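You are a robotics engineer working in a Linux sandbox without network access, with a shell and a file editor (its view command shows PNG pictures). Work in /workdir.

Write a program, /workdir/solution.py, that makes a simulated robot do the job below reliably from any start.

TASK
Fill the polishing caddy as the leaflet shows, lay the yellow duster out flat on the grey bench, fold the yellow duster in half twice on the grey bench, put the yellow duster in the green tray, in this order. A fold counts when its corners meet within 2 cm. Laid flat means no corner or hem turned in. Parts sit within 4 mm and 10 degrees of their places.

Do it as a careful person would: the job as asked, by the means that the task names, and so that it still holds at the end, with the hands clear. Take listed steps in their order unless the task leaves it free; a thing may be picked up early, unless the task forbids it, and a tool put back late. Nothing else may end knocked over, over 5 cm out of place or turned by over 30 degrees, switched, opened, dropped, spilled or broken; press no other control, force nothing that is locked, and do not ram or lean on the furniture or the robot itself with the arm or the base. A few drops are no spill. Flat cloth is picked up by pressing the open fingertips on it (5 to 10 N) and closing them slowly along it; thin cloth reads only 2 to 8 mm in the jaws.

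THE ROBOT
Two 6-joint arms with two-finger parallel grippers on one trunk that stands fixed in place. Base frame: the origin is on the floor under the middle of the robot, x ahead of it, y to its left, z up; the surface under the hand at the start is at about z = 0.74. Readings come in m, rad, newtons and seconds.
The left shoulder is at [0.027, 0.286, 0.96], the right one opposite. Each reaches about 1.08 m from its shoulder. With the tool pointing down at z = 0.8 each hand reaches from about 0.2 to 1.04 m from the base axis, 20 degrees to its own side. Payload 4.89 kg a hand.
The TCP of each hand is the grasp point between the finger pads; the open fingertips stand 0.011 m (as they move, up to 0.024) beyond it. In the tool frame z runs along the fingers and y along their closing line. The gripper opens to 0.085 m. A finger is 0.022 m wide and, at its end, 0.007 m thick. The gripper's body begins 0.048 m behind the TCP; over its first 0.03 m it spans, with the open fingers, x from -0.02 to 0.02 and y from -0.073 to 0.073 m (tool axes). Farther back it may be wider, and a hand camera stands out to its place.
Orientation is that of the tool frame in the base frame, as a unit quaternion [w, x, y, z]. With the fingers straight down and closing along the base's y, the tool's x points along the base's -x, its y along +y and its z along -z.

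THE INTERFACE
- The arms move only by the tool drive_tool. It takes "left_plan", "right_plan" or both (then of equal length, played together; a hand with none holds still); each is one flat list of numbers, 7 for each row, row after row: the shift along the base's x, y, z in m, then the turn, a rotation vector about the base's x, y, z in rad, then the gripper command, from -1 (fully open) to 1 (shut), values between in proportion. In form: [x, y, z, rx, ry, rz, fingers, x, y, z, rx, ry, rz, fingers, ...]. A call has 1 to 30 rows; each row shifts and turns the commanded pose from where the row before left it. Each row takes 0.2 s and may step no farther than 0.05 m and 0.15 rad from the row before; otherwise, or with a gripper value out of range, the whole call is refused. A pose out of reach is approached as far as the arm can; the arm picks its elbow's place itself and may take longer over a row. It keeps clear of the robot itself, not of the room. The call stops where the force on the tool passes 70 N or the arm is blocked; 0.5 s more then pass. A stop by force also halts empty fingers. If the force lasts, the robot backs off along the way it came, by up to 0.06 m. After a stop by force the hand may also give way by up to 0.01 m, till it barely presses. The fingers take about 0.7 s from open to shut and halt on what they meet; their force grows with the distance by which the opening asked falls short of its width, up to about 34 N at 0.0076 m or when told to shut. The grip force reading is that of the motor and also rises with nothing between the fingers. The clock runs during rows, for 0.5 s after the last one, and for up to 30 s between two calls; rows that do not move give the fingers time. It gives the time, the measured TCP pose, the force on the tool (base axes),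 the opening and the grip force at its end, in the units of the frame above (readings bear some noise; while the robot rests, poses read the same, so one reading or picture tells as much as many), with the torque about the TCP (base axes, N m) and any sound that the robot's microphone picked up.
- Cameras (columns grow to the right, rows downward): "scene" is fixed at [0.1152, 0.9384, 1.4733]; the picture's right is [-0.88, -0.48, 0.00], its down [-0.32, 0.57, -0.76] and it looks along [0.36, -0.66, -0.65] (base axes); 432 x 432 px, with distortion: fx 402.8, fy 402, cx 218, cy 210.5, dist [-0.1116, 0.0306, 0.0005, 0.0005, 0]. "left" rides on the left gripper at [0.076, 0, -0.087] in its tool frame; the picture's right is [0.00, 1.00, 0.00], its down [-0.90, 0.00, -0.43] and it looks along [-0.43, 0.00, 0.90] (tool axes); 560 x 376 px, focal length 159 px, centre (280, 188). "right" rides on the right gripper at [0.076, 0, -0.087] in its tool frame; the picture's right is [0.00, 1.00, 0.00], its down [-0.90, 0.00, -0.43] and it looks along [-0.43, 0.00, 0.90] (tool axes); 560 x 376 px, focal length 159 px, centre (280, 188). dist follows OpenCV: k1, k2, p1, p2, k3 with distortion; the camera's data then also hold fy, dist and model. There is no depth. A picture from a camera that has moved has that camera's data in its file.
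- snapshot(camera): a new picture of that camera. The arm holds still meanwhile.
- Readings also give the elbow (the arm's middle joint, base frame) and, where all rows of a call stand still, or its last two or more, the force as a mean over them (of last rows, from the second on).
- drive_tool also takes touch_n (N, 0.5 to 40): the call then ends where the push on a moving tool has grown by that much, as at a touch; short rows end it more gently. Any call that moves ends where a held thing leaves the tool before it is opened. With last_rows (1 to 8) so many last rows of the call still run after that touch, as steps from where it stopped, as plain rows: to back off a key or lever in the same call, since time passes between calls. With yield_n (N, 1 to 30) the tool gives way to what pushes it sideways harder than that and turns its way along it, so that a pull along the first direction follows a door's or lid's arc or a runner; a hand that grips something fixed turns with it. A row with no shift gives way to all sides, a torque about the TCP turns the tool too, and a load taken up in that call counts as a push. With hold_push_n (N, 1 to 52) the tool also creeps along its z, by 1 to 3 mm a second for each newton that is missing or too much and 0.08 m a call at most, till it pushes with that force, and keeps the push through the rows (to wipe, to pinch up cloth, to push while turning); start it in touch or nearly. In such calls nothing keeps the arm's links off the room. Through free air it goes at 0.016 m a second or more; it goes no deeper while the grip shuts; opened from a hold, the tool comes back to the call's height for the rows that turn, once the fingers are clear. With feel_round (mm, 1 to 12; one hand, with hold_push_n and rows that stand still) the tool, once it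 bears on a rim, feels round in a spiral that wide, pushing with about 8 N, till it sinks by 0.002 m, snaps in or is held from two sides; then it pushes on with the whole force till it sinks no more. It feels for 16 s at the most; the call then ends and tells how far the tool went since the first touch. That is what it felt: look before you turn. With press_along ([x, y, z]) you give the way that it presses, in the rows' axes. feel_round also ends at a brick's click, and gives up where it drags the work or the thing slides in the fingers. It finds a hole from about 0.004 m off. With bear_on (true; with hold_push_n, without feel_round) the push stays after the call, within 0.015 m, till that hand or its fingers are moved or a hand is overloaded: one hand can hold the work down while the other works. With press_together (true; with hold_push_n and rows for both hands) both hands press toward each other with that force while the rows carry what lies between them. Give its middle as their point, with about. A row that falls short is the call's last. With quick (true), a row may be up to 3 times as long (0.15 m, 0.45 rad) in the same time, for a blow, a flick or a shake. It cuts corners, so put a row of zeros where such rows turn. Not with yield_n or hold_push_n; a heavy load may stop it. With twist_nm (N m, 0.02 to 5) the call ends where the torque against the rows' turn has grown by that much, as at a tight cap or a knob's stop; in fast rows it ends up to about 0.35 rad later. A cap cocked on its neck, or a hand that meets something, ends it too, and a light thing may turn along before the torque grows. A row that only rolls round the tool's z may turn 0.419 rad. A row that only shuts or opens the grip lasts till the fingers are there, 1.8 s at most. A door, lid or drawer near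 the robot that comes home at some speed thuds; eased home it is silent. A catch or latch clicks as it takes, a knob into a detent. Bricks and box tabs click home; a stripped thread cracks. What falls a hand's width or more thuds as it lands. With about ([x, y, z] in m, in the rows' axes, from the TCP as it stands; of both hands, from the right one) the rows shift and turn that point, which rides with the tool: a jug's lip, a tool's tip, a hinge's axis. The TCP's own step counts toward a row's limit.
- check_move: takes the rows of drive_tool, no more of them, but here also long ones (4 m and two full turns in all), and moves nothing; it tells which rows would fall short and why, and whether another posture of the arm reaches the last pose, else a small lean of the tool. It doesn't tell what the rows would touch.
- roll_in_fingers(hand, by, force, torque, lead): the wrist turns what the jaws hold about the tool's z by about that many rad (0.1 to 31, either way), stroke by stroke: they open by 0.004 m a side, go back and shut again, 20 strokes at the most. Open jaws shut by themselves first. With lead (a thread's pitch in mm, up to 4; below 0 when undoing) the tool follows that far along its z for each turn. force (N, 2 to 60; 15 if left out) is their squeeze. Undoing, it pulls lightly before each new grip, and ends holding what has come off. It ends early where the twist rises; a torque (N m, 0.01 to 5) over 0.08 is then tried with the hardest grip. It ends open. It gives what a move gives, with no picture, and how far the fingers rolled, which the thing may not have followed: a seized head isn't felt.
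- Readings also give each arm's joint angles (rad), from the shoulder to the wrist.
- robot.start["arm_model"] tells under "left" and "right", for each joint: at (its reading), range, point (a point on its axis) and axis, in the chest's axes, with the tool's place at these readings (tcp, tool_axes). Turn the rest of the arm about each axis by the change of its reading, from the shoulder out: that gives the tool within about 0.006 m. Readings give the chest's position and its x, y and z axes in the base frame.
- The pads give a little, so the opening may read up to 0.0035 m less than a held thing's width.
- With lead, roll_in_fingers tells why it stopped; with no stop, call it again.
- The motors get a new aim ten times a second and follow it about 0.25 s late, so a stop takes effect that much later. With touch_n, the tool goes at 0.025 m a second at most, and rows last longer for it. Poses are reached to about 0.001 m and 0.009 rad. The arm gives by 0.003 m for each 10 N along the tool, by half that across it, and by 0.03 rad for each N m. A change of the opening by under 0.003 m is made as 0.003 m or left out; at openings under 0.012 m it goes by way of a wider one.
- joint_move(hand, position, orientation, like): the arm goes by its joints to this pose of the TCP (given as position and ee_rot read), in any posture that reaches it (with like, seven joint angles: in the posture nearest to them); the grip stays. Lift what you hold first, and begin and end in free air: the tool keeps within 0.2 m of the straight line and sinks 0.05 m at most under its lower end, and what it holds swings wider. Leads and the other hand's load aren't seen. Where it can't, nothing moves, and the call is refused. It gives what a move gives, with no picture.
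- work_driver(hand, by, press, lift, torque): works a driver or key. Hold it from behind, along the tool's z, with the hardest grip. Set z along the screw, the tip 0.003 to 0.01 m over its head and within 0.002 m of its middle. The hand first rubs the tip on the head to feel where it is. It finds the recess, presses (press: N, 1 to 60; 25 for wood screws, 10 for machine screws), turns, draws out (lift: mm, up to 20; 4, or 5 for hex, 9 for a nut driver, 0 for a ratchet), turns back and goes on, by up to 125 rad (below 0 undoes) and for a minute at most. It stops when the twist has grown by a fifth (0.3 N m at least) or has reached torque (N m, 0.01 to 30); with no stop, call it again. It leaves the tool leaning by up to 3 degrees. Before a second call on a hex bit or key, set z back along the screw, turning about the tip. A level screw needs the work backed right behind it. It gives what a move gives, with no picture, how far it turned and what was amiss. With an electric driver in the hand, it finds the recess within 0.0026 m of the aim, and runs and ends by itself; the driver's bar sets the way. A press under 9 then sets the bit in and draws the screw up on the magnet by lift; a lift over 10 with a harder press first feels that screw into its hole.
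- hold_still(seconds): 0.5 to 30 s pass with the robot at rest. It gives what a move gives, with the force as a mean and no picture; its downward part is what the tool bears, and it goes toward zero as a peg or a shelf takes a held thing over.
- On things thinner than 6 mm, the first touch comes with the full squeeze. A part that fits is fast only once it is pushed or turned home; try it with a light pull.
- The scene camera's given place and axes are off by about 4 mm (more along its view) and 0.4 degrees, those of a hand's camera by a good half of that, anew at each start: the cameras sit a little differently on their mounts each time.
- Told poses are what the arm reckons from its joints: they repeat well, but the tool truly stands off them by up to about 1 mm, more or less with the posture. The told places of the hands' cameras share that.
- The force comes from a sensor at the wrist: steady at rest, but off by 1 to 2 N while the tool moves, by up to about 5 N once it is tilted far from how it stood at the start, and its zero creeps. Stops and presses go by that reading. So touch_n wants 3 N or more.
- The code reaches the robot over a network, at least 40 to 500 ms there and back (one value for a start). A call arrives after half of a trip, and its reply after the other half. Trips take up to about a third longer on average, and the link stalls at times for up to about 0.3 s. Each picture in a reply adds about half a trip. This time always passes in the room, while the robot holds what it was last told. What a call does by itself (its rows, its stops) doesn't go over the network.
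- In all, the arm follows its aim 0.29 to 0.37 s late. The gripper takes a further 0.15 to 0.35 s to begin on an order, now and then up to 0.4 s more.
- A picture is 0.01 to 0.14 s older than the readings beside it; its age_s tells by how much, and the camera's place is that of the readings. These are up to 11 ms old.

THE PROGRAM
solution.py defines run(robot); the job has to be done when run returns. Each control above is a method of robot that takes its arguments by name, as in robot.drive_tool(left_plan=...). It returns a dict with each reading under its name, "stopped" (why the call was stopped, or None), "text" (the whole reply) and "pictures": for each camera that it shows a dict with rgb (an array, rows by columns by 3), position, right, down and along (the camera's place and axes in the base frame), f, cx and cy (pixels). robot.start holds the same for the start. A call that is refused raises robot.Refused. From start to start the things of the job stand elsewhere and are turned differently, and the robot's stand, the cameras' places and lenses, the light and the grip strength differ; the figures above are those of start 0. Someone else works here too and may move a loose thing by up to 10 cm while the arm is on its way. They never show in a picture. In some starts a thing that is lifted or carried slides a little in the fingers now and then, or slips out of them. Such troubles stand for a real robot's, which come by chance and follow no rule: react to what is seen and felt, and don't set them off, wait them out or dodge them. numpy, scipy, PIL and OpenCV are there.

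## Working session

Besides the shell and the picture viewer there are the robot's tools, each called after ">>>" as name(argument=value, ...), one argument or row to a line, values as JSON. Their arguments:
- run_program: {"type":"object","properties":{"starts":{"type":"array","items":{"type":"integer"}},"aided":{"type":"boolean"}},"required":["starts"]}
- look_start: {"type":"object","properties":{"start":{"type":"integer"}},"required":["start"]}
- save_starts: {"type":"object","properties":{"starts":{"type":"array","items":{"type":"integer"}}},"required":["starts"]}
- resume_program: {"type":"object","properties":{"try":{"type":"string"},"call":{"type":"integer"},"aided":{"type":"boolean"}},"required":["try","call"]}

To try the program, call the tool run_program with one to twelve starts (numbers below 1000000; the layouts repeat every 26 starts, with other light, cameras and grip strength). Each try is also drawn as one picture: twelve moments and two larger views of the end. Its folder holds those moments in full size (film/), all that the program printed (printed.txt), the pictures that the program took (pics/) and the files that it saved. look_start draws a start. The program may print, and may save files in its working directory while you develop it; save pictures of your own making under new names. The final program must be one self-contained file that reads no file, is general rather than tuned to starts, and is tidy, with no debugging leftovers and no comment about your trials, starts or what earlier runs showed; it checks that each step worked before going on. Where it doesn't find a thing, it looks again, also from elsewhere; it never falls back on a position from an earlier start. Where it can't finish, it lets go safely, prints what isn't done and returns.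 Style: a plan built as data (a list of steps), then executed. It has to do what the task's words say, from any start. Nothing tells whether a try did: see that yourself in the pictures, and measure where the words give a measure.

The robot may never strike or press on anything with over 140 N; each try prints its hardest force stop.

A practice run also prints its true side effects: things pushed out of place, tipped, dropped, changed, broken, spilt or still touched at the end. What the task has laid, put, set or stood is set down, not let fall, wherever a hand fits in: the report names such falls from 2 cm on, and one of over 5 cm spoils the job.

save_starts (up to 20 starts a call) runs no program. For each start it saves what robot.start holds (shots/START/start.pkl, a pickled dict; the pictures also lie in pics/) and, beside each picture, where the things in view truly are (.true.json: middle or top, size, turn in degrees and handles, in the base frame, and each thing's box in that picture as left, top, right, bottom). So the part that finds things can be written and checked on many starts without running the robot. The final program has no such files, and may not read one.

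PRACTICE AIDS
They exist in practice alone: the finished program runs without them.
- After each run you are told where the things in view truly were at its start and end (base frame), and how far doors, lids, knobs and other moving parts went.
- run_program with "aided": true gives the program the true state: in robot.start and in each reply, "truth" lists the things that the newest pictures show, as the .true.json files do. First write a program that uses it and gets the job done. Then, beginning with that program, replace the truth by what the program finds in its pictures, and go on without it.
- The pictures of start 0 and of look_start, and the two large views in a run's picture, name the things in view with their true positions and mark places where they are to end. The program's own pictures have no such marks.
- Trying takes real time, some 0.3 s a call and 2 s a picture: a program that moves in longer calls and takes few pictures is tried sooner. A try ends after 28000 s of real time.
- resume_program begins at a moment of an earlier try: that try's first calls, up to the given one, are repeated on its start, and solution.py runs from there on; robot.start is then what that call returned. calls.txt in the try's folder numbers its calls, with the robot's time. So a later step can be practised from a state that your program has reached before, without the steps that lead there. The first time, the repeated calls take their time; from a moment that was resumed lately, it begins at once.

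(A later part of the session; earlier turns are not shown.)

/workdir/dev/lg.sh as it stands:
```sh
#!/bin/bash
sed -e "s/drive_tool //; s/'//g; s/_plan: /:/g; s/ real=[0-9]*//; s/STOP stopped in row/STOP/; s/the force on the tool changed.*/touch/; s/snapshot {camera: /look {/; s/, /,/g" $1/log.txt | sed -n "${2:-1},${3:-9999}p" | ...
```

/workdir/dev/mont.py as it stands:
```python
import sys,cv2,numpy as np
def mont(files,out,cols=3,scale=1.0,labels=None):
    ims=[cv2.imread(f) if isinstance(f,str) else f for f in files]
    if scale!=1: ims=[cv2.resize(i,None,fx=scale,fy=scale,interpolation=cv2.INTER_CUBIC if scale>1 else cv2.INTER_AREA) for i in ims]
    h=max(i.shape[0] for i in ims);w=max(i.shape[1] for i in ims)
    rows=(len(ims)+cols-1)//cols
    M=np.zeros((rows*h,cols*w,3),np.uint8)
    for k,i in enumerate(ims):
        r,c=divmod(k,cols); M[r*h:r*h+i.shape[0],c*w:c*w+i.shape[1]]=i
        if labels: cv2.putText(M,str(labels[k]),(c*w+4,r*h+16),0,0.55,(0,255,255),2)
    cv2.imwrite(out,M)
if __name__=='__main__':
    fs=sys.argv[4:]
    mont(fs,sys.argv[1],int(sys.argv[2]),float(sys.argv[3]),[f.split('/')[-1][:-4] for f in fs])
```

>>> resume_program(
  try="009_start1",
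  call=27,
  aided=true,
)

```text
start 1: the program ran to its end; ended at 121 s after 29 calls; force stops 0; side effects: none; picture: runs/010_start1/film.png
truly, at the start (base frame, m): green wax tin middle [0.544, -0.029, 0.767], turned 176.0 degrees; steel wool roll middle [0.498, -0.155, 0.773], turned 41.0 degrees; red touch-up pot middle [0.495, -0.223, 0.769], turned 45.0 degrees; cream touch-up pot middle [0.56, -0.245, 0.769], turned 127.0 degrees; blue polish bottle middle [0.61, -0.05, 0.797], turned -90.0 degrees; orange oil bottle middle [0.581, -0.167, 0.795], turned -157.0 degrees; round dusting brush middle [0.61, -0.21, 0.801], turned -90.0 degrees; yellow duster middle [0.641, 0.199, 0.758], its own corners [[0.705, 0.241, 0.741], [0.737, 0.153, 0.741], [0.605, 0.224, 0.758], [0.604, 0.304, 0.741]], 26% lying open; grey bench top [0.845, 0.2, 0.74], turned -90.0 degrees; duster tray top [0.616, 0.511, 0.744], turned -101.0 degrees; polishing caddy middle [0.74, -0.13, 0.761], turned -90.0 degrees; caddy board middle [0.655, -0.13, 0.751], turned -90.0 degrees; green tray middle [0.616, 0.511, 0.751], turned -101.0 degrees; caddy leaflet middle [0.89, 0.311, 0.873], turned -93.0 degrees
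truly, at the end (base frame, m): green wax tin middle [0.544, -0.029, 0.767], turned 176.0 degrees; steel wool roll middle [0.498, -0.155, 0.773], turned 41.0 degrees; red touch-up pot middle [0.495, -0.223, 0.769], turned 45.0 degrees; cream touch-up pot middle [0.56, -0.245, 0.769], turned 127.0 degrees; blue polish bottle middle [0.61, -0.05, 0.797], turned -90.0 degrees; orange oil bottle middle [0.581, -0.167, 0.795], turned -157.0 degrees; round dusting brush middle [0.61, -0.21, 0.801], turned -90.0 degrees; yellow duster middle [0.662, 0.224, 0.742], its own corners [[0.749, 0.364, 0.767], [0.75, 0.075, 0.747], [0.511, 0.07, 0.741], [0.516, 0.388, 0.741]], 86% lying open; grey bench top [0.845, 0.2, 0.74], turned -90.0 degrees; duster tray top [0.616, 0.511, 0.744], turned -101.0 degrees; caddy board middle [0.655, -0.13, 0.751], turned -90.0 degrees; polishing caddy middle [0.74, -0.13, 0.761], turned -90.0 degrees; caddy leaflet middle [0.89, 0.311, 0.873], turned -93.0 degrees; green tray middle [0.616, 0.511, 0.751], turned -101.0 degrees
time: 87.8
left_position: [0.5699, 0.3145, 0.7653]
left_ee_rot: [0.003, 0.267, 0.964, 0.001]
left_wrist_force: [0.1, -1.3, 8.2]
left_mean force: [-0.24, -0.63, 7.31]
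left_torque: [0.03, -0.03, -0.03]
left_finger_gap: 0.0023
left_grasp_force: 29.5
left_joint angles: [-0.056, 0.471, 0.0, 2.108, 2.585, 1.571, -0.599]
left_elbow: [0.2529, 0.424, 1.3391]
right_position: [0.6371, 0.0445, 0.7724]
right_ee_rot: [-0.002, -0.493, 0.87, 0.001]
right_wrist_force: [-0.3, 0.0, -0.2]
right_mean force: [-0.2, -0.08, 0.0]
right_torque: [-0.02, -0.07, 0.0]
right_finger_gap: 0.0406
right_grasp_force: 0.0
right_joint angles: [0.496, 0.831, 0.0, 1.374, 2.199, 1.569, -0.536]
right_elbow: [0.333, -0.265, 1.2469]
left joints allow a turn about the tool's z of: [2.443, -3.665]
chest position: [0.0, -0.0002, 0.9601]
chest axes: [[1.0, 0.0, 0.0002], [0.0, 1.0, 0.0001], [-0.0002, -0.0001, 1.0]]
```

```bash
cd /workdir; d=$(ls -d runs/010*); dev/lg.sh $d;  python3 dev/mont.py view/a.png 4 0.8 $(ls $d/pics/*.png | tail -n 10)
```

```text
#1 t=79.2 {left:5} left:p=[0.7512,0.3899,0.9104] F=[0.1,0.3,-0.3] gap=0.0499 gf=0.1
#2 t=80.8 {left:4} left:p=[0.6007,0.3599,0.8997] F=[-0.4,-0.2,-0.4] gap=0.0402 gf=0.0
#3 t= look {left}  snap001 open=0.7 top=0.776 own=[[0.548,0.327,0.743],[0.624,0.024,0.743],[0.703,0.115,0.742],[0.748,0.404,0.741]]
#4 t=83.6 {left:8,right:8} left:p=[0.5691,0.3136,0.7718] F=[0.2,-0.4,0.4] gap=0.0402 gf=0.1 right:p=[0.6373,0.0449,0.7728] F=[0.2,-0.1,0.5] gap=0.0406 gf=0.0
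#5 t=85.1 {left:1,touch_n: 4} left:p=[0.5694,0.3141,0.7639] F=[0.1,-0.4,2.5] gap=0.0406 gf=0.1 STOP 1 (left hand): touch
#6 t= look {left}  snap002 open=0.7 top=0.776 own=[[0.548,0.328,0.741],[0.624,0.024,0.743],[0.703,0.115,0.742],[0.748,0.404,0.741]]
#7 t=87.8 {left:4,hold_push_n: 7} left:p=[0.5699,0.3145,0.7653] F=[0.1,-1.3,8.2] gap=0.0023 gf=29.5
#8 t= look {left}  snap003 open=0.65 top=0.773 own=[[0.559,0.322,0.757],[0.612,0.036,0.743],[0.698,0.119,0.742],[0.738,0.404,0.741]]
#9 t=89.6 {left:3} left:p=[0.5699,0.3145,0.7653] F=[0.0,-1.2,8.1] gap=0.0023 gf=29.4
#10 t=91.1 {right:1,touch_n: 4} right:p=[0.637,0.0453,0.7633] F=[0.0,-0.5,1.6] gap=0.0406 gf=0.1 STOP 1 (right hand): touch
#11 t=92.4 {right:2} right:p=[0.637,0.0453,0.7633] F=[0.3,-0.4,2.6] gap=0.0406 gf=0.0
#12 t=93.9 {right:1} right:p=[0.6368,0.0456,0.7639] F=[-1.0,1.3,4.9] gap=0.03 gf=1.7
#13 t=95.4 {right:1} right:p=[0.6368,0.0464,0.765] F=[-1.8,1.3,6.4] gap=0.0183 gf=2.1
#14 t=96.7 {right:1} right:p=[0.6367,0.0469,0.7651] F=[-2.3,3.0,6.4] gap=0.0094 gf=2.0
#15 t=102.5 {right:1} right:p=[0.6366,0.0464,0.7651] F=[-1.7,3.7,5.6] gap=0.0031 gf=13.8
#16 t=103.6 {right:1} right:p=[0.6366,0.0464,0.7651] F=[-1.8,4.1,5.6] gap=0.0031 gf=13.5
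#17 t= look {right}  snap004 open=0.62 top=0.769 own=[[0.559,0.321,0.757],[0.619,0.035,0.741],[0.69,0.118,0.743],[0.738,0.4,0.741]]
#18 t=106.8 {left:10,right:10} left:p=[0.4902,0.3434,1.0701] F=[0.0,-0.1,-0.1] gap=0.0023 gf=30.1 right:p=[0.4906,0.0864,1.0671] F=[-0.2,-0.2,-0.6] gap=0.0023 gf=11.4
#19 t=108.5 {left:1,right:1,touch_n: 3} left:p=[0.49,0.3544,1.0699] F=[0.3,-0.9,-0.3] gap=0.0023 gf=30.0 right:p=[0.4901,0.0746,1.0679] F=[-0.2,0.7,-0.6] gap=0.002 gf=10.5 STOP 1 (left hand): touch
#20 t= look {scene}  snap005 open=0.11 top=1.061 own=[[0.482,0.363,1.061],[0.477,0.074,1.028],[0.51,0.065,0.777],[0.495,0.374,0.766]]
#21 t=113.1 {left:17,right:17} left:p=[0.7604,0.3511,0.7678] F=[-0.7,0.0,0.5] gap=0.0023 gf=29.9 right:p=[0.761,0.0779,0.7696] F=[-1.1,0.1,3.3] gap=0.002 gf=10.6
#22 t= look {left}  snap006 open=0.84 top=0.759 own=[[0.752,0.36,0.759],[0.743,0.078,0.743],[0.511,0.07,0.741],[0.516,0.388,0.741]]
#23 t= look {right}  snap007 open=0.84 top=0.759 own=[[0.752,0.36,0.759],[0.743,0.078,0.743],[0.511,0.07,0.741],[0.516,0.388,0.741]]
#24 t=116.2 {left:2,right:2} left:p=[0.7602,0.3512,0.7678] F=[0.0,0.1,0.2] gap=0.0406 gf=0.0 right:p=[0.7611,0.0779,0.7691] F=[-0.1,-0.1,-0.7] gap=0.0402 gf=0.1
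#25 t= look {left}  snap008 open=0.85 top=0.759 own=[[0.743,0.368,0.758],[0.75,0.075,0.747],[0.511,0.07,0.741],[0.516,0.388,0.741]]
#26 t= look {right}  snap009 open=0.85 top=0.759 own=[[0.743,0.368,0.758],[0.75,0.075,0.747],[0.511,0.07,0.741],[0.516,0.388,0.741]]
#27 t=118.3 {left:3,right:3} left:p=[0.7604,0.3511,0.8672] F=[0.1,0.4,-0.3] gap=0.0406 gf=0.0 right:p=[0.7603,0.0784,0.8673] F=[0.0,-0.3,-1.0] gap=0.0402 gf=0.1
#28 t=120.9 {left:7,right:7} left:p=[0.6601,0.2157,1.0202] F=[0.2,0.6,-0.4] gap=0.085 gf=0.1 right:p=[0.5502,-0.1451,1.0005] F=[-0.5,-0.1,-0.5] gap=0.085 gf=0.1
#29 t= look {left}  snap010 open=0.86 top=0.767 own=[[0.749,0.364,0.767],[0.75,0.075,0.747],[0.511,0.07,0.741],[0.516,0.388,0.741]]
```

View /workdir/view/a.png

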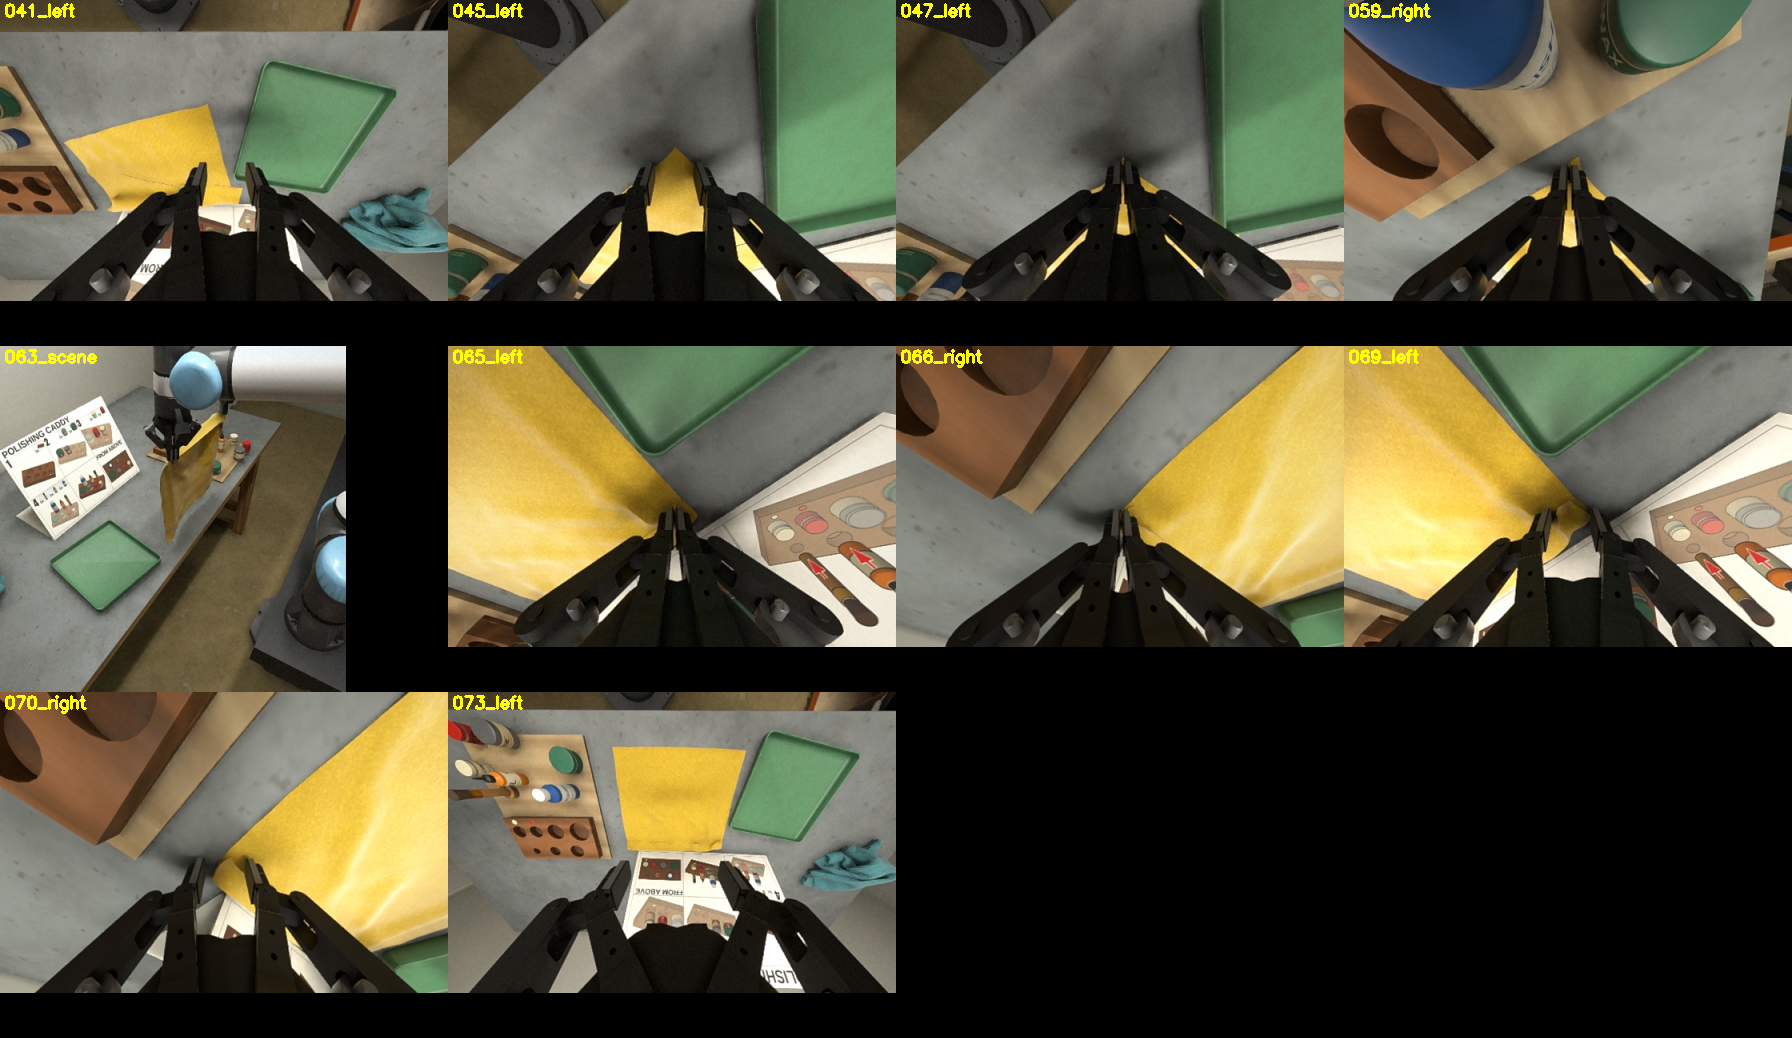

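```bash
cd /workdir; ls; ls dev src runs; cat src/p0_core.py
```

```text
dev
pics
runs
shots
solution.py
src
start0
view
dev:
base.py
cl0.py
colstat.py
devlog.py
exp2.py
exp3.py
exp4.py
lg.sh
mont.py
summ.py

runs:
003_start7
004_start7
005_start0
006_start1
006_start11
006_start24
006_start7
007_start1
007_start11
007_start24
008_start0
008_start1
008_start11
008_start19
008_start25
008_start7
009_start0
009_start1
009_start11
009_start13
009_start2
009_start24
009_start7
009_start8
010_start1

src:
p0_core.py
import math

import cv2
import numpy as np
from scipy import ndimage, optimize
from scipy.spatial.transform import Rotation

DOWN = np.array([[-1.0, 0, 0], [0, 1, 0], [0, 0, -1]])
UP = np.array([0.0, 0, 1])
FULL_GAP = 0.085
HANDS = ("left", "right")
BENCH_Z = 0.74
CLEAR_ROWS = 203


def turn(axis, angle):
    return Rotation.from_rotvec(unit(axis) * angle).as_matrix()


def unit(v):
    v = np.asarray(v, float)
    return v / max(np.linalg.norm(v), 1e-12)


def at(xy, z):
    return np.array([xy[0], xy[1], z], float)


def heading(angle):
    return np.array([math.cos(angle), math.sin(angle)])


def wrap(angle, period=2 * math.pi):
    return (angle + period / 2) % period - period / 2


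def tool(yaw=0.0, pitch=0.0):
    """Fingers down, turned by yaw; a positive pitch swings the fingertips away from the camera's side."""
    return turn(UP, yaw) @ turn([0, 1, 0], -pitch) @ DOWN


def tip_reach(gap):
    """How far the fingertips stand beyond the TCP at this opening."""
    sine = min(gap, FULL_GAP) / 2 / 0.0573 - 0.093
    return 0.011 + 0.0573 * (math.sqrt(1 - sine * sine) - 0.761)


class View:
    """One picture with its camera."""

    def __init__(self, data):
        self.rgb = np.asarray(data["rgb"])
        self.place = np.array(data["position"], float)
        self.axes = np.array([data["right"], data["down"], data["along"]], float)
        self.focal = np.array([data["f"], data.get("fy", data["f"])], float)
        self.centre = np.array([data["cx"], data["cy"]], float) - 0.5
        self.dist = np.array(data.get("dist", np.zeros(5)), float)
        self.balance()

    def balance(self):
        """Hue, saturation and value, with the grey bench taken as neutral and as value 1."""
        rgb = self.rgb.astype(np.float32)
        spots = self.project(Grid((0.47, -0.5), (0.85, 0.8), 0.01).points(BENCH_Z)).reshape(-1, 2)
        rows = rgb.shape[0] if self.dist.any() else CLEAR_ROWS
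        spots = spots[(spots >= 0).all(1) & (spots[:, 0] < rgb.shape[1] - 1) & (spots[:, 1] < rows - 1)].astype(int)
        seen = rgb[spots[:, 1], spots[:, 0]] if len(spots) > 40 else rgb[:rows:4, ::4].reshape(-1, 3)
        grey = np.array([140.0, 138, 132])
        for reach in (0.28, 0.15, 0.08):
            ratio = seen / grey
            near = (np.ptp(ratio, axis=1) < reach * ratio.max(1)) & (ratio.max(1) > 0.4) & (seen.max(1) < 245)
            if near.sum() > 10:
                grey = np.median(seen[near], axis=0)
        self.colour = rgb / grey.astype(np.float32)
        self.hue, self.sat, self.val = cv2.split(cv2.cvtColor(self.colour, cv2.COLOR_RGB2HSV))

    def project(self, points):
        q = (np.asarray(points, float) - self.place) @ self.axes.T
        n = q[..., :2] / np.maximum(q[..., 2:], 1e-4)
        if self.dist.any():
            r2 = np.minimum((n ** 2).sum(-1, keepdims=True), 1.0)
            n = n * (1 + self.dist[0] * r2 + self.dist[1] * r2 ** 2)
        return n * self.focal + self.centre

    def rays(self, pixels):
        n = seen = (np.asarray(pixels, float) - self.centre) / self.focal
        if self.dist.any():
            for _ in range(6):
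                r2 = (n ** 2).sum(-1, keepdims=True)
                n = seen / (1 + self.dist[0] * r2 + self.dist[1] * r2 ** 2)
        return np.concatenate([n, np.ones_like(n[..., :1])], -1) @ self.axes

    def on_plane(self, pixels, z):
        d = self.rays(pixels)
        return self.place + d * ((z - self.place[2]) / np.minimum(d[..., 2:], -1e-6))

    def sample(self, image, points, fill=0):
        px = self.project(points).astype(np.float32)
        return cv2.remap(image, px[..., 0], px[..., 1], cv2.INTER_LINEAR, borderValue=fill)


class Grid:
    """A map of a part of the bench: rows run along x, columns along y."""

    def __init__(self, low, high, cell):
        self.low, self.cell = np.array(low, float), cell
        self.shape = tuple(int(round(n)) + 1 for n in (np.array(high) - self.low) / cell)
        self.xy = self.low + np.moveaxis(np.indices(self.shape), 0, -1) * cell

    def points(self, z):
        return np.dstack([self.xy, np.full(self.shape, z)])

    def place(self, row_column):
        return self.low + np.asarray(row_column) * self.cell

    def index(self, xy):
        return (np.asarray(xy)[..., :2] - self.low) / self.cell


class Arms:
    """Moves the hands along paths of poses and keeps the newest readings."""

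    def __init__(self, robot):
        self.robot = robot
        self.state = robot.start
        self.asked = {}
        for h in HANDS:
            self.asked[h] = 0.0 if self.gap(h) < 0.012 else self.gap(h)

    def place(self, hand):
        return np.array(self.state[hand + "_position"], float)

    def axes(self, hand):
        w, x, y, z = self.state[hand + "_ee_rot"]
        return Rotation.from_quat([x, y, z, w]).as_matrix()

    def gap(self, hand):
        return self.state[hand + "_finger_gap"]

    def force(self, hand):
        return np.array(self.state[hand + "_wrist_force"], float)

    def look(self, camera):
        return View(self.robot.snapshot(camera=camera)["pictures"][camera])

    def rows(self, paths, step, spin):
        """Rows that take each hand through its waypoints (place, axes, opening; None keeps it), in step."""
        now = {h: (self.place(h), self.axes(h), self.asked[h]) for h in paths}
        rows = {h: [] for h in paths}
        for waypoints in zip(*paths.values()):
            legs = {}
            for h, waypoint in zip(paths, waypoints):
                goal = [old if new is None else new for old, new in zip(now[h], (*waypoint, None, None))]
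                legs[h] = (np.asarray(goal[0]) - now[h][0], Rotation.from_matrix(goal[1] @ now[h][1].T).as_rotvec())
                now[h] = (np.asarray(goal[0], float), goal[1], goal[2])
            n = max(1, *(math.ceil(max(np.linalg.norm(s) / step, np.linalg.norm(r) / spin)) for s, r in legs.values()))
            for h, (shift, rotation) in legs.items():
                grip = float(np.clip(1 - 2 * now[h][2] / FULL_GAP, -1, 1))
                rows[h] += [[*map(float, shift / n), *map(float, rotation / n), grip]] * n
        return rows

    def follow(self, paths, step=0.048, spin=0.145, **options):
        """Drives the paths; False where the robot stopped on the way."""
        rows = self.rows(paths, step, spin)
        for first in range(0, len(next(iter(rows.values()))), 30):
            part = {h: r[first:first + 30] for h, r in rows.items()}
            self.state = self.robot.drive_tool(**{h + "_plan": sum(r, []) for h, r in part.items()}, **options)
            for h, r in part.items():
                self.asked[h] = (1 - r[-1][6]) * FULL_GAP / 2
            if self.state["stopped"]:
                return False
        return True

    def go(self, hand, *waypoints, **options):
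        return self.follow({hand: waypoints}, **options)
```

```bash
cd /workdir; cat dev/devlog.py; cat dev/cl0.py; cat dev/exp4.py; cat dev/lg.sh; cat dev/mont.py; cat dev/summ.py
```

```text
# ---------------------------------------------------------------- dev only
import json as _json, time as _time, pickle as _pickle
class Spy:
    """Logs calls, and keeps pictures with their truth."""
    def __init__(s, robot):
        s.r = robot; s.start = robot.start; s.Refused = robot.Refused; s.n = 0; s.t0 = _time.time(); s.last = s.rd = robot.start; s.k = 0
        s.log = open('log.txt', 'w')
    def __getattr__(s, name):
        f = getattr(s.r, name)
        def call(**kw):
            r = f(**kw); s.n += 1
            if name == 'check_move': return r
            s.last = r
            if 'time' in r: s.rd = r
            o = {k: (len(v) // 7 if k.endswith('_plan') else v) for k, v in kw.items()}
            hs = [h for h in ('left', 'right') if h + '_plan' in kw or kw.get('hand') == h]
            line = f"#{s.n} t={r.get('time','')} real={_time.time()-s.t0:.0f} {name} {o} " + ' '.join(f"{h}:p={r[h+'_position']} F={r[h+'_wrist_force']} gap={r[h+'_finger_gap']} gf={r[h+'_grasp_force']}" for h in hs)
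            if r.get('stopped'): line += ' STOP ' + r['stopped'][:110]
            extra = [l for l in r['text'].split('\n') if not l.startswith(('left', 'right', 'chest', 'time', 'taken', 'stopped in'))]
            if extra: line += ' TEXT ' + ' | '.join(extra)[:300]
            if name == 'snapshot':
                s.k += 1
                _pickle.dump({**s.rd, **r}, open(f'snap{s.k:03d}_{kw["camera"]}.pkl', 'wb'))
                line += f' snap{s.k:03d}'
                d = s.thing('yellow duster')
                if d and s.cloth: line += f" open={d['lies_open']} top={d['top_z']} own={d['own_corners']}"
            s.log.write(line + '\n'); s.log.flush()
            return r
        return call
    cloth = True
    def thing(s, name):
        for t in s.last.get('truth') or []:
            if t['name'] == name: return t
    def note(s, *a):
        s.log.write('   ' + ' '.join(str(np.round(x, 4).tolist()) if isinstance(x, (np.ndarray, float)) else str(x) for x in a) + '\n'); s.log.flush()
SIDE=0.295
def yellowness(v):
    c=v.colour
    y=(np.minimum(c[...,0],c[...,1]*1.25)-c[...,2])/np.maximum(c[...,0],0.15)
    return (y*((v.hue>35)&(v.hue<65)&(v.val>0.25))).astype(np.float32)
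def outline(v,low,high,z=BENCH_Z+0.003):
    g=Grid(low,high,0.001)
    m=(v.sample(yellowness(v),g.points(z))>0.42).astype(np.uint8)
    m=cv2.morphologyEx(m,cv2.MORPH_CLOSE,np.ones((5,5),np.uint8))
    cs,_=cv2.findContours(m,cv2.RETR_EXTERNAL,cv2.CHAIN_APPROX_NONE)
    c=max(cs,key=cv2.contourArea)[:,0,::-1]
    p=g.place(c)
    s=ndimage.gaussian_filter1d(p,2,axis=0,mode='wrap')
    d=np.r_[0,np.cumsum(np.linalg.norm(np.diff(np.vstack([s,s[:1]]),axis=0),axis=1))]
    t=np.arange(0,d[-1],0.001)
    return np.stack([np.interp(t,d[:-1],s[:,k]) for k in (0,1)],1)
def straight_run(o,i,sgn):
    best=None
    for n in range(25,200,5):
        p=o[(i+sgn*np.arange(6,n))%len(o)]
        m=p.mean(0); d=np.linalg.svd(p-m)[2][0]; d*=np.sign(d@(p[-1]-p[0]))
        if best and np.abs((p-m)@[-d[1],d[0]]).max()>0.003: break
        best=(n*0.001,m,d)
    return best
def tip_at(o,i):
    (l1,m1,d1),(l2,m2,d2)=straight_run(o,i,1),straight_run(o,i,-1)
    return dict(p=o[i],u=unit(d1+d2),ang=math.degrees(math.acos(np.clip(d1@d2,-1,1))),runs=[(l1,d1),(l2,d2)])
def pinch(a, hands, gap, push=7):
    path=[(None,None,gap)]*2+[(None,None,g) for g in np.linspace(gap,0,11)[1:]]+[(None,None,0.)]*3
    a.follow({h:path for h in hands},hold_push_n=push)
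def near_yaw(yaw,pref): return pref+wrap(yaw-pref,math.pi)
def grab(a,h,q,R,gap=0.04):
    a.go(h,(at(q,0.84),R,gap),(at(q,0.772),))
    a.go(h,(at(q,0.755),),touch_n=4)
    pinch(a,[h],gap)
def hang_length(a,robot):
    v=a.look('right'); top=a.place('left')
    g=Grid((-0.16,0.0),(0.16,0.435),0.002)
    side=unit(np.cross(top-v.place,UP))
    pts=top+g.xy[...,:1]*side-g.xy[...,1:]*UP
    m=v.sample(yellowness(v),pts)>0.42
    lab,n=ndimage.label(m); k=np.argmax(np.bincount(lab[m]))
    L=g.xy[...,1][lab==k].max()
    d=robot.thing('yellow duster'); robot.note('hang',L,'true',d and top[2]-min(p[2] for p in d['own_corners']))
    return L
def run(robot):
    robot=Spy(robot); a=Arms(robot); front=0.45; yc=0.215
    low,high=(front-0.02,yc-0.25),(front+0.42,yc+0.25); over=at([front+0.21,yc],1.02)
    a.go('left',(None,None,0.05),(None,),(a.place('left')+[0,0,0.1],))
    a.go('left',(at([0.6,0.36],0.9),DOWN,0.04))
    a.look('left'); own=np.array(robot.thing('yellow duster')['own_corners'])
    two=own[np.argsort(own[:,0])[:2]]; two=two[np.argsort(-two[:,1])]
    h=unit((two[0]-two[1])[:2]); n=np.array([h[1],-h[0]])
    q={'left':two[0,:2]+unit(n-h)*0.025,'right':two[1,:2]+unit(n+h)*0.025}
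    yaw={'left':math.atan2(*(n-h)[::-1]),'right':math.atan2(*(n+h)[::-1])}
    a.follow({k:[(at(q[k],0.84),tool(yaw[k]),0.04),(at(q[k],0.772),)] for k in HANDS})
    a.go('left',(at(q['left'],0.755),),touch_n=4)
    a.look('left')
    a.go('left',(None,),(None,),(None,None,0.),(None,),hold_push_n=7); print(a.state['text'])
    a.look('left')
    a.go('left',(None,),(None,),(None,))
    a.go('right',(at(q['right'],0.755),),touch_n=4)
    a.go('right',(a.place('right')-[0,0,0.001],),(None,))
    for g in (0.03,0.02,0.01,0.0,0.0):
        a.go('right',(None,None,g))
    a.look('right')
    xs=front+0.04; span=0.255
    Y={'left':yc+span/2,'right':yc-span/2}; R={'left':tool(-0.785),'right':tool(0.785)}
    a.follow({k:[(at([0.62,Y[k]],0.93),R[k]),(at([xs,Y[k]],1.07),)] for k in HANDS},step=0.04)
    a.follow({'left':[(at([xs,yc+span/2+0.03],1.07),)],'right':[(at([xs,yc-span/2-0.03],1.07),)]},touch_n=3)
    a.look('scene')
    yl,yr=a.place('left')[1]-0.003,a.place('right')[1]+0.003
    a.follow({h:[(at([xs-0.02,y],1.065),),(at([xs+0.14,y],0.91),),(at([xs+0.265,y],0.775),),(at([xs+0.27,y],0.768),)] for h,y in (('left',yl),('right',yr))},step=0.03)
    a.look('left'); a.look('right')
    a.follow({h:[(None,None,0.04),(None,)] for h in HANDS})
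    a.look('left'); a.look('right')
    a.follow({h:[(a.place(h)+[0,0,0.1],)] for h in HANDS})
    a.follow({'left':[(over,DOWN,0.085)],'right':[(at([front+0.1,yc-0.36],1.0),DOWN,0.085)]})
    a.look('left')
#!/bin/bash
sed -e "s/drive_tool //; s/'//g; s/_plan: /:/g; s/ real=[0-9]*//; s/STOP stopped in row/STOP/; s/the force on the tool changed.*/touch/; s/snapshot {camera: /look {/; s/, /,/g" $1/log.txt | sed -n "${2:-1},${3:-9999}p" | cut -c1-${4:-210}
import sys,cv2,numpy as np
def mont(files,out,cols=3,scale=1.0,labels=None):
    ims=[cv2.imread(f) if isinstance(f,str) else f for f in files]
    if scale!=1: ims=[cv2.resize(i,None,fx=scale,fy=scale,interpolation=cv2.INTER_CUBIC if scale>1 else cv2.INTER_AREA) for i in ims]
    h=max(i.shape[0] for i in ims);w=max(i.shape[1] for i in ims)
    rows=(len(ims)+cols-1)//cols
    M=np.zeros((rows*h,cols*w,3),np.uint8)
    for k,i in enumerate(ims):
        r,c=divmod(k,cols); M[r*h:r*h+i.shape[0],c*w:c*w+i.shape[1]]=i
        if labels: cv2.putText(M,str(labels[k]),(c*w+4,r*h+16),0,0.55,(0,255,255),2)
    cv2.imwrite(out,M)
if __name__=='__main__':
    fs=sys.argv[4:]
    mont(fs,sys.argv[1],int(sys.argv[2]),float(sys.argv[3]),[f.split('/')[-1][:-4] for f in fs])
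import json,pickle,glob
import numpy as np
def truth(s):
    th={}
    for c in ('scene','left','right'):
        for t in json.load(open(f'shots/{s}/pics/000_{c}.true.json'))['things']: th[t['name']]=t
    return th
if __name__=='__main__':
  for s in range(32):
    th=truth(s)
    b=th['caddy board']['centre'];tr=th['duster tray'];lf=th.get('caddy leaflet')
    odd=[(n.split()[0],round(t['centre'][0]-b[0],3),round(t['centre'][1]-b[1],3),t['centre'][2],t['yaw'],t['tilt']) for n,t in th.items() if t.get('tilt',0)>0]
    print(s,'board',b[:2],th['caddy board']['yaw'],'tray',tr['top'][:2],tr['yaw'],'gap %.2f'%(tr['top'][1]-b[1]-.165-.115),'leaf',lf and (lf['centre'][:2],lf['yaw']),'dust',th['yellow duster']['centre'][:2],odd, len(th))
```

View /workdir/start0/pics/000_scene.png

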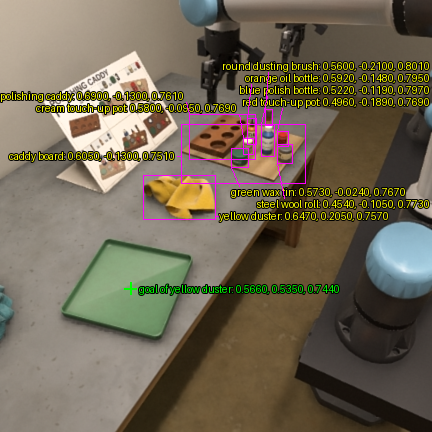

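```bash
cd /workdir; python dev/summ.py | head -26 | cut -c1-330; dev/lg.sh runs/010_start1
```

```text
0 board [0.605, -0.13] -90.0 tray [0.566, 0.535] -76.0 gap 0.39 leaf None dust [0.647, 0.205] [] 12
1 board [0.655, -0.13] -90.0 tray [0.616, 0.511] -101.0 gap 0.36 leaf ([0.89, 0.311], -93.0) dust [0.641, 0.199] [] 14
2 board [0.605, -0.03] -90.0 tray [0.584, 0.593] -104.0 gap 0.34 leaf None dust [0.631, 0.275] [('green', -0.049, 0.153, 0.764, 70.0, 16), ('cream', -0.15, -0.185, 0.756, 175.0, 90)] 12
3 board [0.605, -0.13] -90.0 tray [0.611, 0.525] -77.0 gap 0.38 leaf ([0.945, 0.168], -94.0) dust [0.573, 0.225] [('steel', -0.029, 0.191, 0.761, 3.0, 90)] 13
4 board [0.655, -0.13] -90.0 tray [0.658, 0.437] -92.0 gap 0.29 leaf ([1.022, 0.157], -89.0) dust [0.686, 0.21] [('blue', -0.063, 0.214, 0.759, 177.0, 90)] 14
5 board [0.605, -0.13] -90.0 tray [0.622, 0.469] -66.0 gap 0.32 leaf ([0.955, 0.099], -74.0) dust [0.655, 0.232] [('cream', -0.199, -0.125, 0.756, 90.0, 90)] 14
6 board [0.605, -0.13] -90.0 tray [0.617, 0.517] -125.0 gap 0.37 leaf ([0.912, 0.23], -94.0) dust [0.561, 0.222] [('blue', -0.03, 0.206, 0.759, -180.0, 90), ('orange', -0.094, -0.186, 0.754, -180.0, 90)] 13
7 board [0.605, -0.13] -90.0 tray [0.664, 0.532] -73.0 gap 0.38 leaf ([0.922, 0.084], -88.0) dust [0.657, 0.194] [] 13
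8 board [0.655, -0.08] -90.0 tray [0.633, 0.598] -95.0 gap 0.40 leaf ([0.932, 0.305], -106.0) dust [0.686, 0.301] [('blue', -0.116, -0.208, 0.759, 178.0, 90)] 13
9 board [0.605, -0.08] -90.0 tray [0.56, 0.468] -83.0 gap 0.27 leaf ([0.859, 0.32], -87.0) dust [0.622, 0.275] [('cream', -0.121, -0.18, 0.756, -180.0, 90)] 14
10 board [0.655, -0.03] -90.0 tray [0.64, 0.504] -85.0 gap 0.25 leaf ([0.937, 0.364], -105.0) dust [0.667, 0.32] [('green', -0.173, 0.119, 0.765, 102.0, 20)] 14
11 board [0.655, -0.23] -90.0 tray [0.655, 0.464] -92.0 gap 0.41 leaf None dust [0.645, 0.101] [('cream', -0.155, -0.174, 0.756, -1.0, 90)] 12
12 board [0.655, -0.08] -90.0 tray [0.611, 0.548] -89.0 gap 0.35 leaf ([1.012, 0.265], -90.0) dust [0.584, 0.294] [('green', -0.176, -0.139, 0.764, -45.0, 18), ('blue', -0.074, 0.206, 0.759, 1.0, 90)] 14
13 board [0.655, -0.23] -90.0 tray [0.719, 0.456] -84.0 gap 0.41 leaf None dust [0.657, 0.1] [('green', -0.134, 0.15, 0.765, 23.0, 18), ('orange', 0.003, -0.198, 0.754, -3.0, 90)] 12
14 board [0.605, -0.13] -90.0 tray [0.571, 0.42] -95.0 gap 0.27 leaf ([0.925, 0.226], -79.0) dust [0.603, 0.186] [] 14
15 board [0.655, -0.23] -90.0 tray [0.685, 0.35] -97.0 gap 0.30 leaf ([0.977, 0.005], -94.0) dust [0.68, 0.082] [('green', -0.167, 0.153, 0.764, -128.0, 16)] 14
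16 board [0.605, -0.03] -90.0 tray [0.607, 0.524] -92.0 gap 0.27 leaf ([0.896, 0.389], -103.0) dust [0.648, 0.302] [] 14
17 board [0.605, -0.13] -90.0 tray [0.536, 0.459] -95.0 gap 0.31 leaf ([0.855, 0.271], -96.0) dust [0.619, 0.231] [('steel', -0.047, -0.156, 0.769, -97.0, 19), ('red', 0.021, -0.184, 0.756, 176.0, 90)] 14
18 board [0.605, -0.13] -90.0 tray [0.572, 0.428] -87.0 gap 0.28 leaf ([0.939, 0.12], -79.0) dust [0.574, 0.238] [] 14
19 board [0.655, -0.13] -90.0 tray [0.639, 0.481] -75.0 gap 0.33 leaf None dust [0.678, 0.207] [('steel', -0.181, 0.022, 0.769, 64.0, 19)] 12
20 board [0.655, -0.03] -90.0 tray [0.633, 0.603] -75.0 gap 0.35 leaf ([0.957, 0.347], -98.0) dust [0.698, 0.341] [('green', -0.179, 0.117, 0.764, -35.0, 15), ('cream', -0.054, -0.176, 0.756, 2.0, 90)] 14
21 board [0.605, -0.13] -90.0 tray [0.575, 0.468] -124.0 gap 0.32 leaf None dust [0.652, 0.229] [('cream', -0.135, -0.185, 0.756, -178.0, 90)] 13
22 board [0.655, -0.18] -90.0 tray [0.677, 0.408] -67.0 gap 0.31 leaf None dust [0.675, 0.198] [('green', -0.173, 0.105, 0.765, 29.0, 20), ('red', -0.133, -0.176, 0.756, -178.0, 90), ('blue', -0.028, 0.207, 0.759, 179.0, 90)] 12
23 board [0.605, -0.13] -90.0 tray [0.607, 0.466] -129.0 gap 0.32 leaf ([0.914, 0.177], -94.0) dust [0.636, 0.228] [('green', -0.154, 0.153, 0.764, 31.0, 16), ('orange', -0.029, 0.187, 0.754, 178.0, 90)] 14
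24 board [0.605, -0.13] -90.0 tray [0.551, 0.547] -90.0 gap 0.40 leaf ([0.854, 0.294], -87.0) dust [0.536, 0.174] [('cream', -0.11, -0.178, 0.756, -3.0, 90)] 13
25 board [0.605, -0.23] -90.0 tray [0.63, 0.316] -59.0 gap 0.27 leaf None dust [0.554, 0.088] [] 13
#1 t=79.2 {left:5} left:p=[0.7512,0.3899,0.9104] F=[0.1,0.3,-0.3] gap=0.0499 gf=0.1
#2 t=80.8 {left:4} left:p=[0.6007,0.3599,0.8997] F=[-0.4,-0.2,-0.4] gap=0.0402 gf=0.0
#3 t= look {left}  snap001 open=0.7 top=0.776 own=[[0.548,0.327,0.743],[0.624,0.024,0.743],[0.703,0.115,0.742],[0.748,0.404,0.741]]
#4 t=83.6 {left:8,right:8} left:p=[0.5691,0.3136,0.7718] F=[0.2,-0.4,0.4] gap=0.0402 gf=0.1 right:p=[0.6373,0.0449,0.7728] F=[0.2,-0.1,0.5] gap=0.0406 gf=0.0
#5 t=85.1 {left:1,touch_n: 4} left:p=[0.5694,0.3141,0.7639] F=[0.1,-0.4,2.5] gap=0.0406 gf=0.1 STOP 1 (left hand): touch
#6 t= look {left}  snap002 open=0.7 top=0.776 own=[[0.548,0.328,0.741],[0.624,0.024,0.743],[0.703,0.115,0.742],[0.748,0.404,0.741]]
#7 t=87.8 {left:4,hold_push_n: 7} left:p=[0.5699,0.3145,0.7653] F=[0.1,-1.3,8.2] gap=0.0023 gf=29.5
#8 t= look {left}  snap003 open=0.65 top=0.773 own=[[0.559,0.322,0.757],[0.612,0.036,0.743],[0.698,0.119,0.742],[0.738,0.404,0.741]]
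#9 t=89.6 {left:3} left:p=[0.5699,0.3145,0.7653] F=[0.0,-1.2,8.1] gap=0.0023 gf=29.4
#10 t=91.1 {right:1,touch_n: 4} right:p=[0.637,0.0453,0.7633] F=[0.0,-0.5,1.6] gap=0.0406 gf=0.1 STOP 1 (right hand): touch
#11 t=92.4 {right:2} right:p=[0.637,0.0453,0.7633] F=[0.3,-0.4,2.6] gap=0.0406 gf=0.0
#12 t=93.9 {right:1} right:p=[0.6368,0.0456,0.7639] F=[-1.0,1.3,4.9] gap=0.03 gf=1.7
#13 t=95.4 {right:1} right:p=[0.6368,0.0464,0.765] F=[-1.8,1.3,6.4] gap=0.0183 gf=2.1
#14 t=96.7 {right:1} right:p=[0.6367,0.0469,0.7651] F=[-2.3,3.0,6.4] gap=0.0094 gf=2.0
#15 t=102.5 {right:1} right:p=[0.6366,0.0464,0.7651] F=[-1.7,3.7,5.6] gap=0.0031 gf=13.8
#16 t=103.6 {right:1} right:p=[0.6366,0.0464,0.7651] F=[-1.8,4.1,5.6] gap=0.0031 gf=13.5
#17 t= look {right}  snap004 open=0.62 top=0.769 own=[[0.559,0.321,0.757],[0.619,0.035,0.741],[0.69,0.118,0.743],[0.738,0.4,0.741]]
#18 t=106.8 {left:10,right:10} left:p=[0.4902,0.3434,1.0701] F=[0.0,-0.1,-0.1] gap=0.0023 gf=30.1 right:p=[0.4906,0.0864,1.0671] F=[-0.2,-0.2,-0.6] gap=0.0023 gf=11.4
#19 t=108.5 {left:1,right:1,touch_n: 3} left:p=[0.49,0.3544,1.0699] F=[0.3,-0.9,-0.3] gap=0.0023 gf=30.0 right:p=[0.4901,0.0746,1.0679] F=[-0.2,0.7,-0.6] gap=0.002 gf=10.5 STOP 1 (left hand): touch
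#20 t= look {scene}  snap005 open=0.11 top=1.061 own=[[0.482,0.363,1.061],[0.477,0.074,1.028],[0.51,0.065,0.777],[0.495,0.374,0.766]]
#21 t=113.1 {left:17,right:17} left:p=[0.7604,0.3511,0.7678] F=[-0.7,0.0,0.5] gap=0.0023 gf=29.9 right:p=[0.761,0.0779,0.7696] F=[-1.1,0.1,3.3] gap=0.002 gf=10.6
#22 t= look {left}  snap006 open=0.84 top=0.759 own=[[0.752,0.36,0.759],[0.743,0.078,0.743],[0.511,0.07,0.741],[0.516,0.388,0.741]]
#23 t= look {right}  snap007 open=0.84 top=0.759 own=[[0.752,0.36,0.759],[0.743,0.078,0.743],[0.511,0.07,0.741],[0.516,0.388,0.741]]
#24 t=116.2 {left:2,right:2} left:p=[0.7602,0.3512,0.7678] F=[0.0,0.1,0.2] gap=0.0406 gf=0.0 right:p=[0.7611,0.0779,0.7691] F=[-0.1,-0.1,-0.7] gap=0.0402 gf=0.1
#25 t= look {left}  snap008 open=0.85 top=0.759 own=[[0.743,0.368,0.758],[0.75,0.075,0.747],[0.511,0.07,0.741],[0.516,0.388,0.741]]
#26 t= look {right}  snap009 open=0.85 top=0.759 own=[[0.743,0.368,0.758],[0.75,0.075,0.747],[0.511,0.07,0.741],[0.516,0.388,0.741]]
#27 t=118.3 {left:3,right:3} left:p=[0.7604,0.3511,0.8672] F=[0.1,0.4,-0.3] gap=0.0406 gf=0.0 right:p=[0.7603,0.0784,0.8673] F=[0.0,-0.3,-1.0] gap=0.0402 gf=0.1
#28 t=120.9 {left:7,right:7} left:p=[0.6601,0.2157,1.0202] F=[0.2,0.6,-0.4] gap=0.085 gf=0.1 right:p=[0.5502,-0.1451,1.0005] F=[-0.5,-0.1,-0.5] gap=0.085 gf=0.1
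#29 t= look {left}  snap010 open=0.86 top=0.767 own=[[0.749,0.364,0.767],[0.75,0.075,0.747],[0.511,0.07,0.741],[0.516,0.388,0.741]]
```

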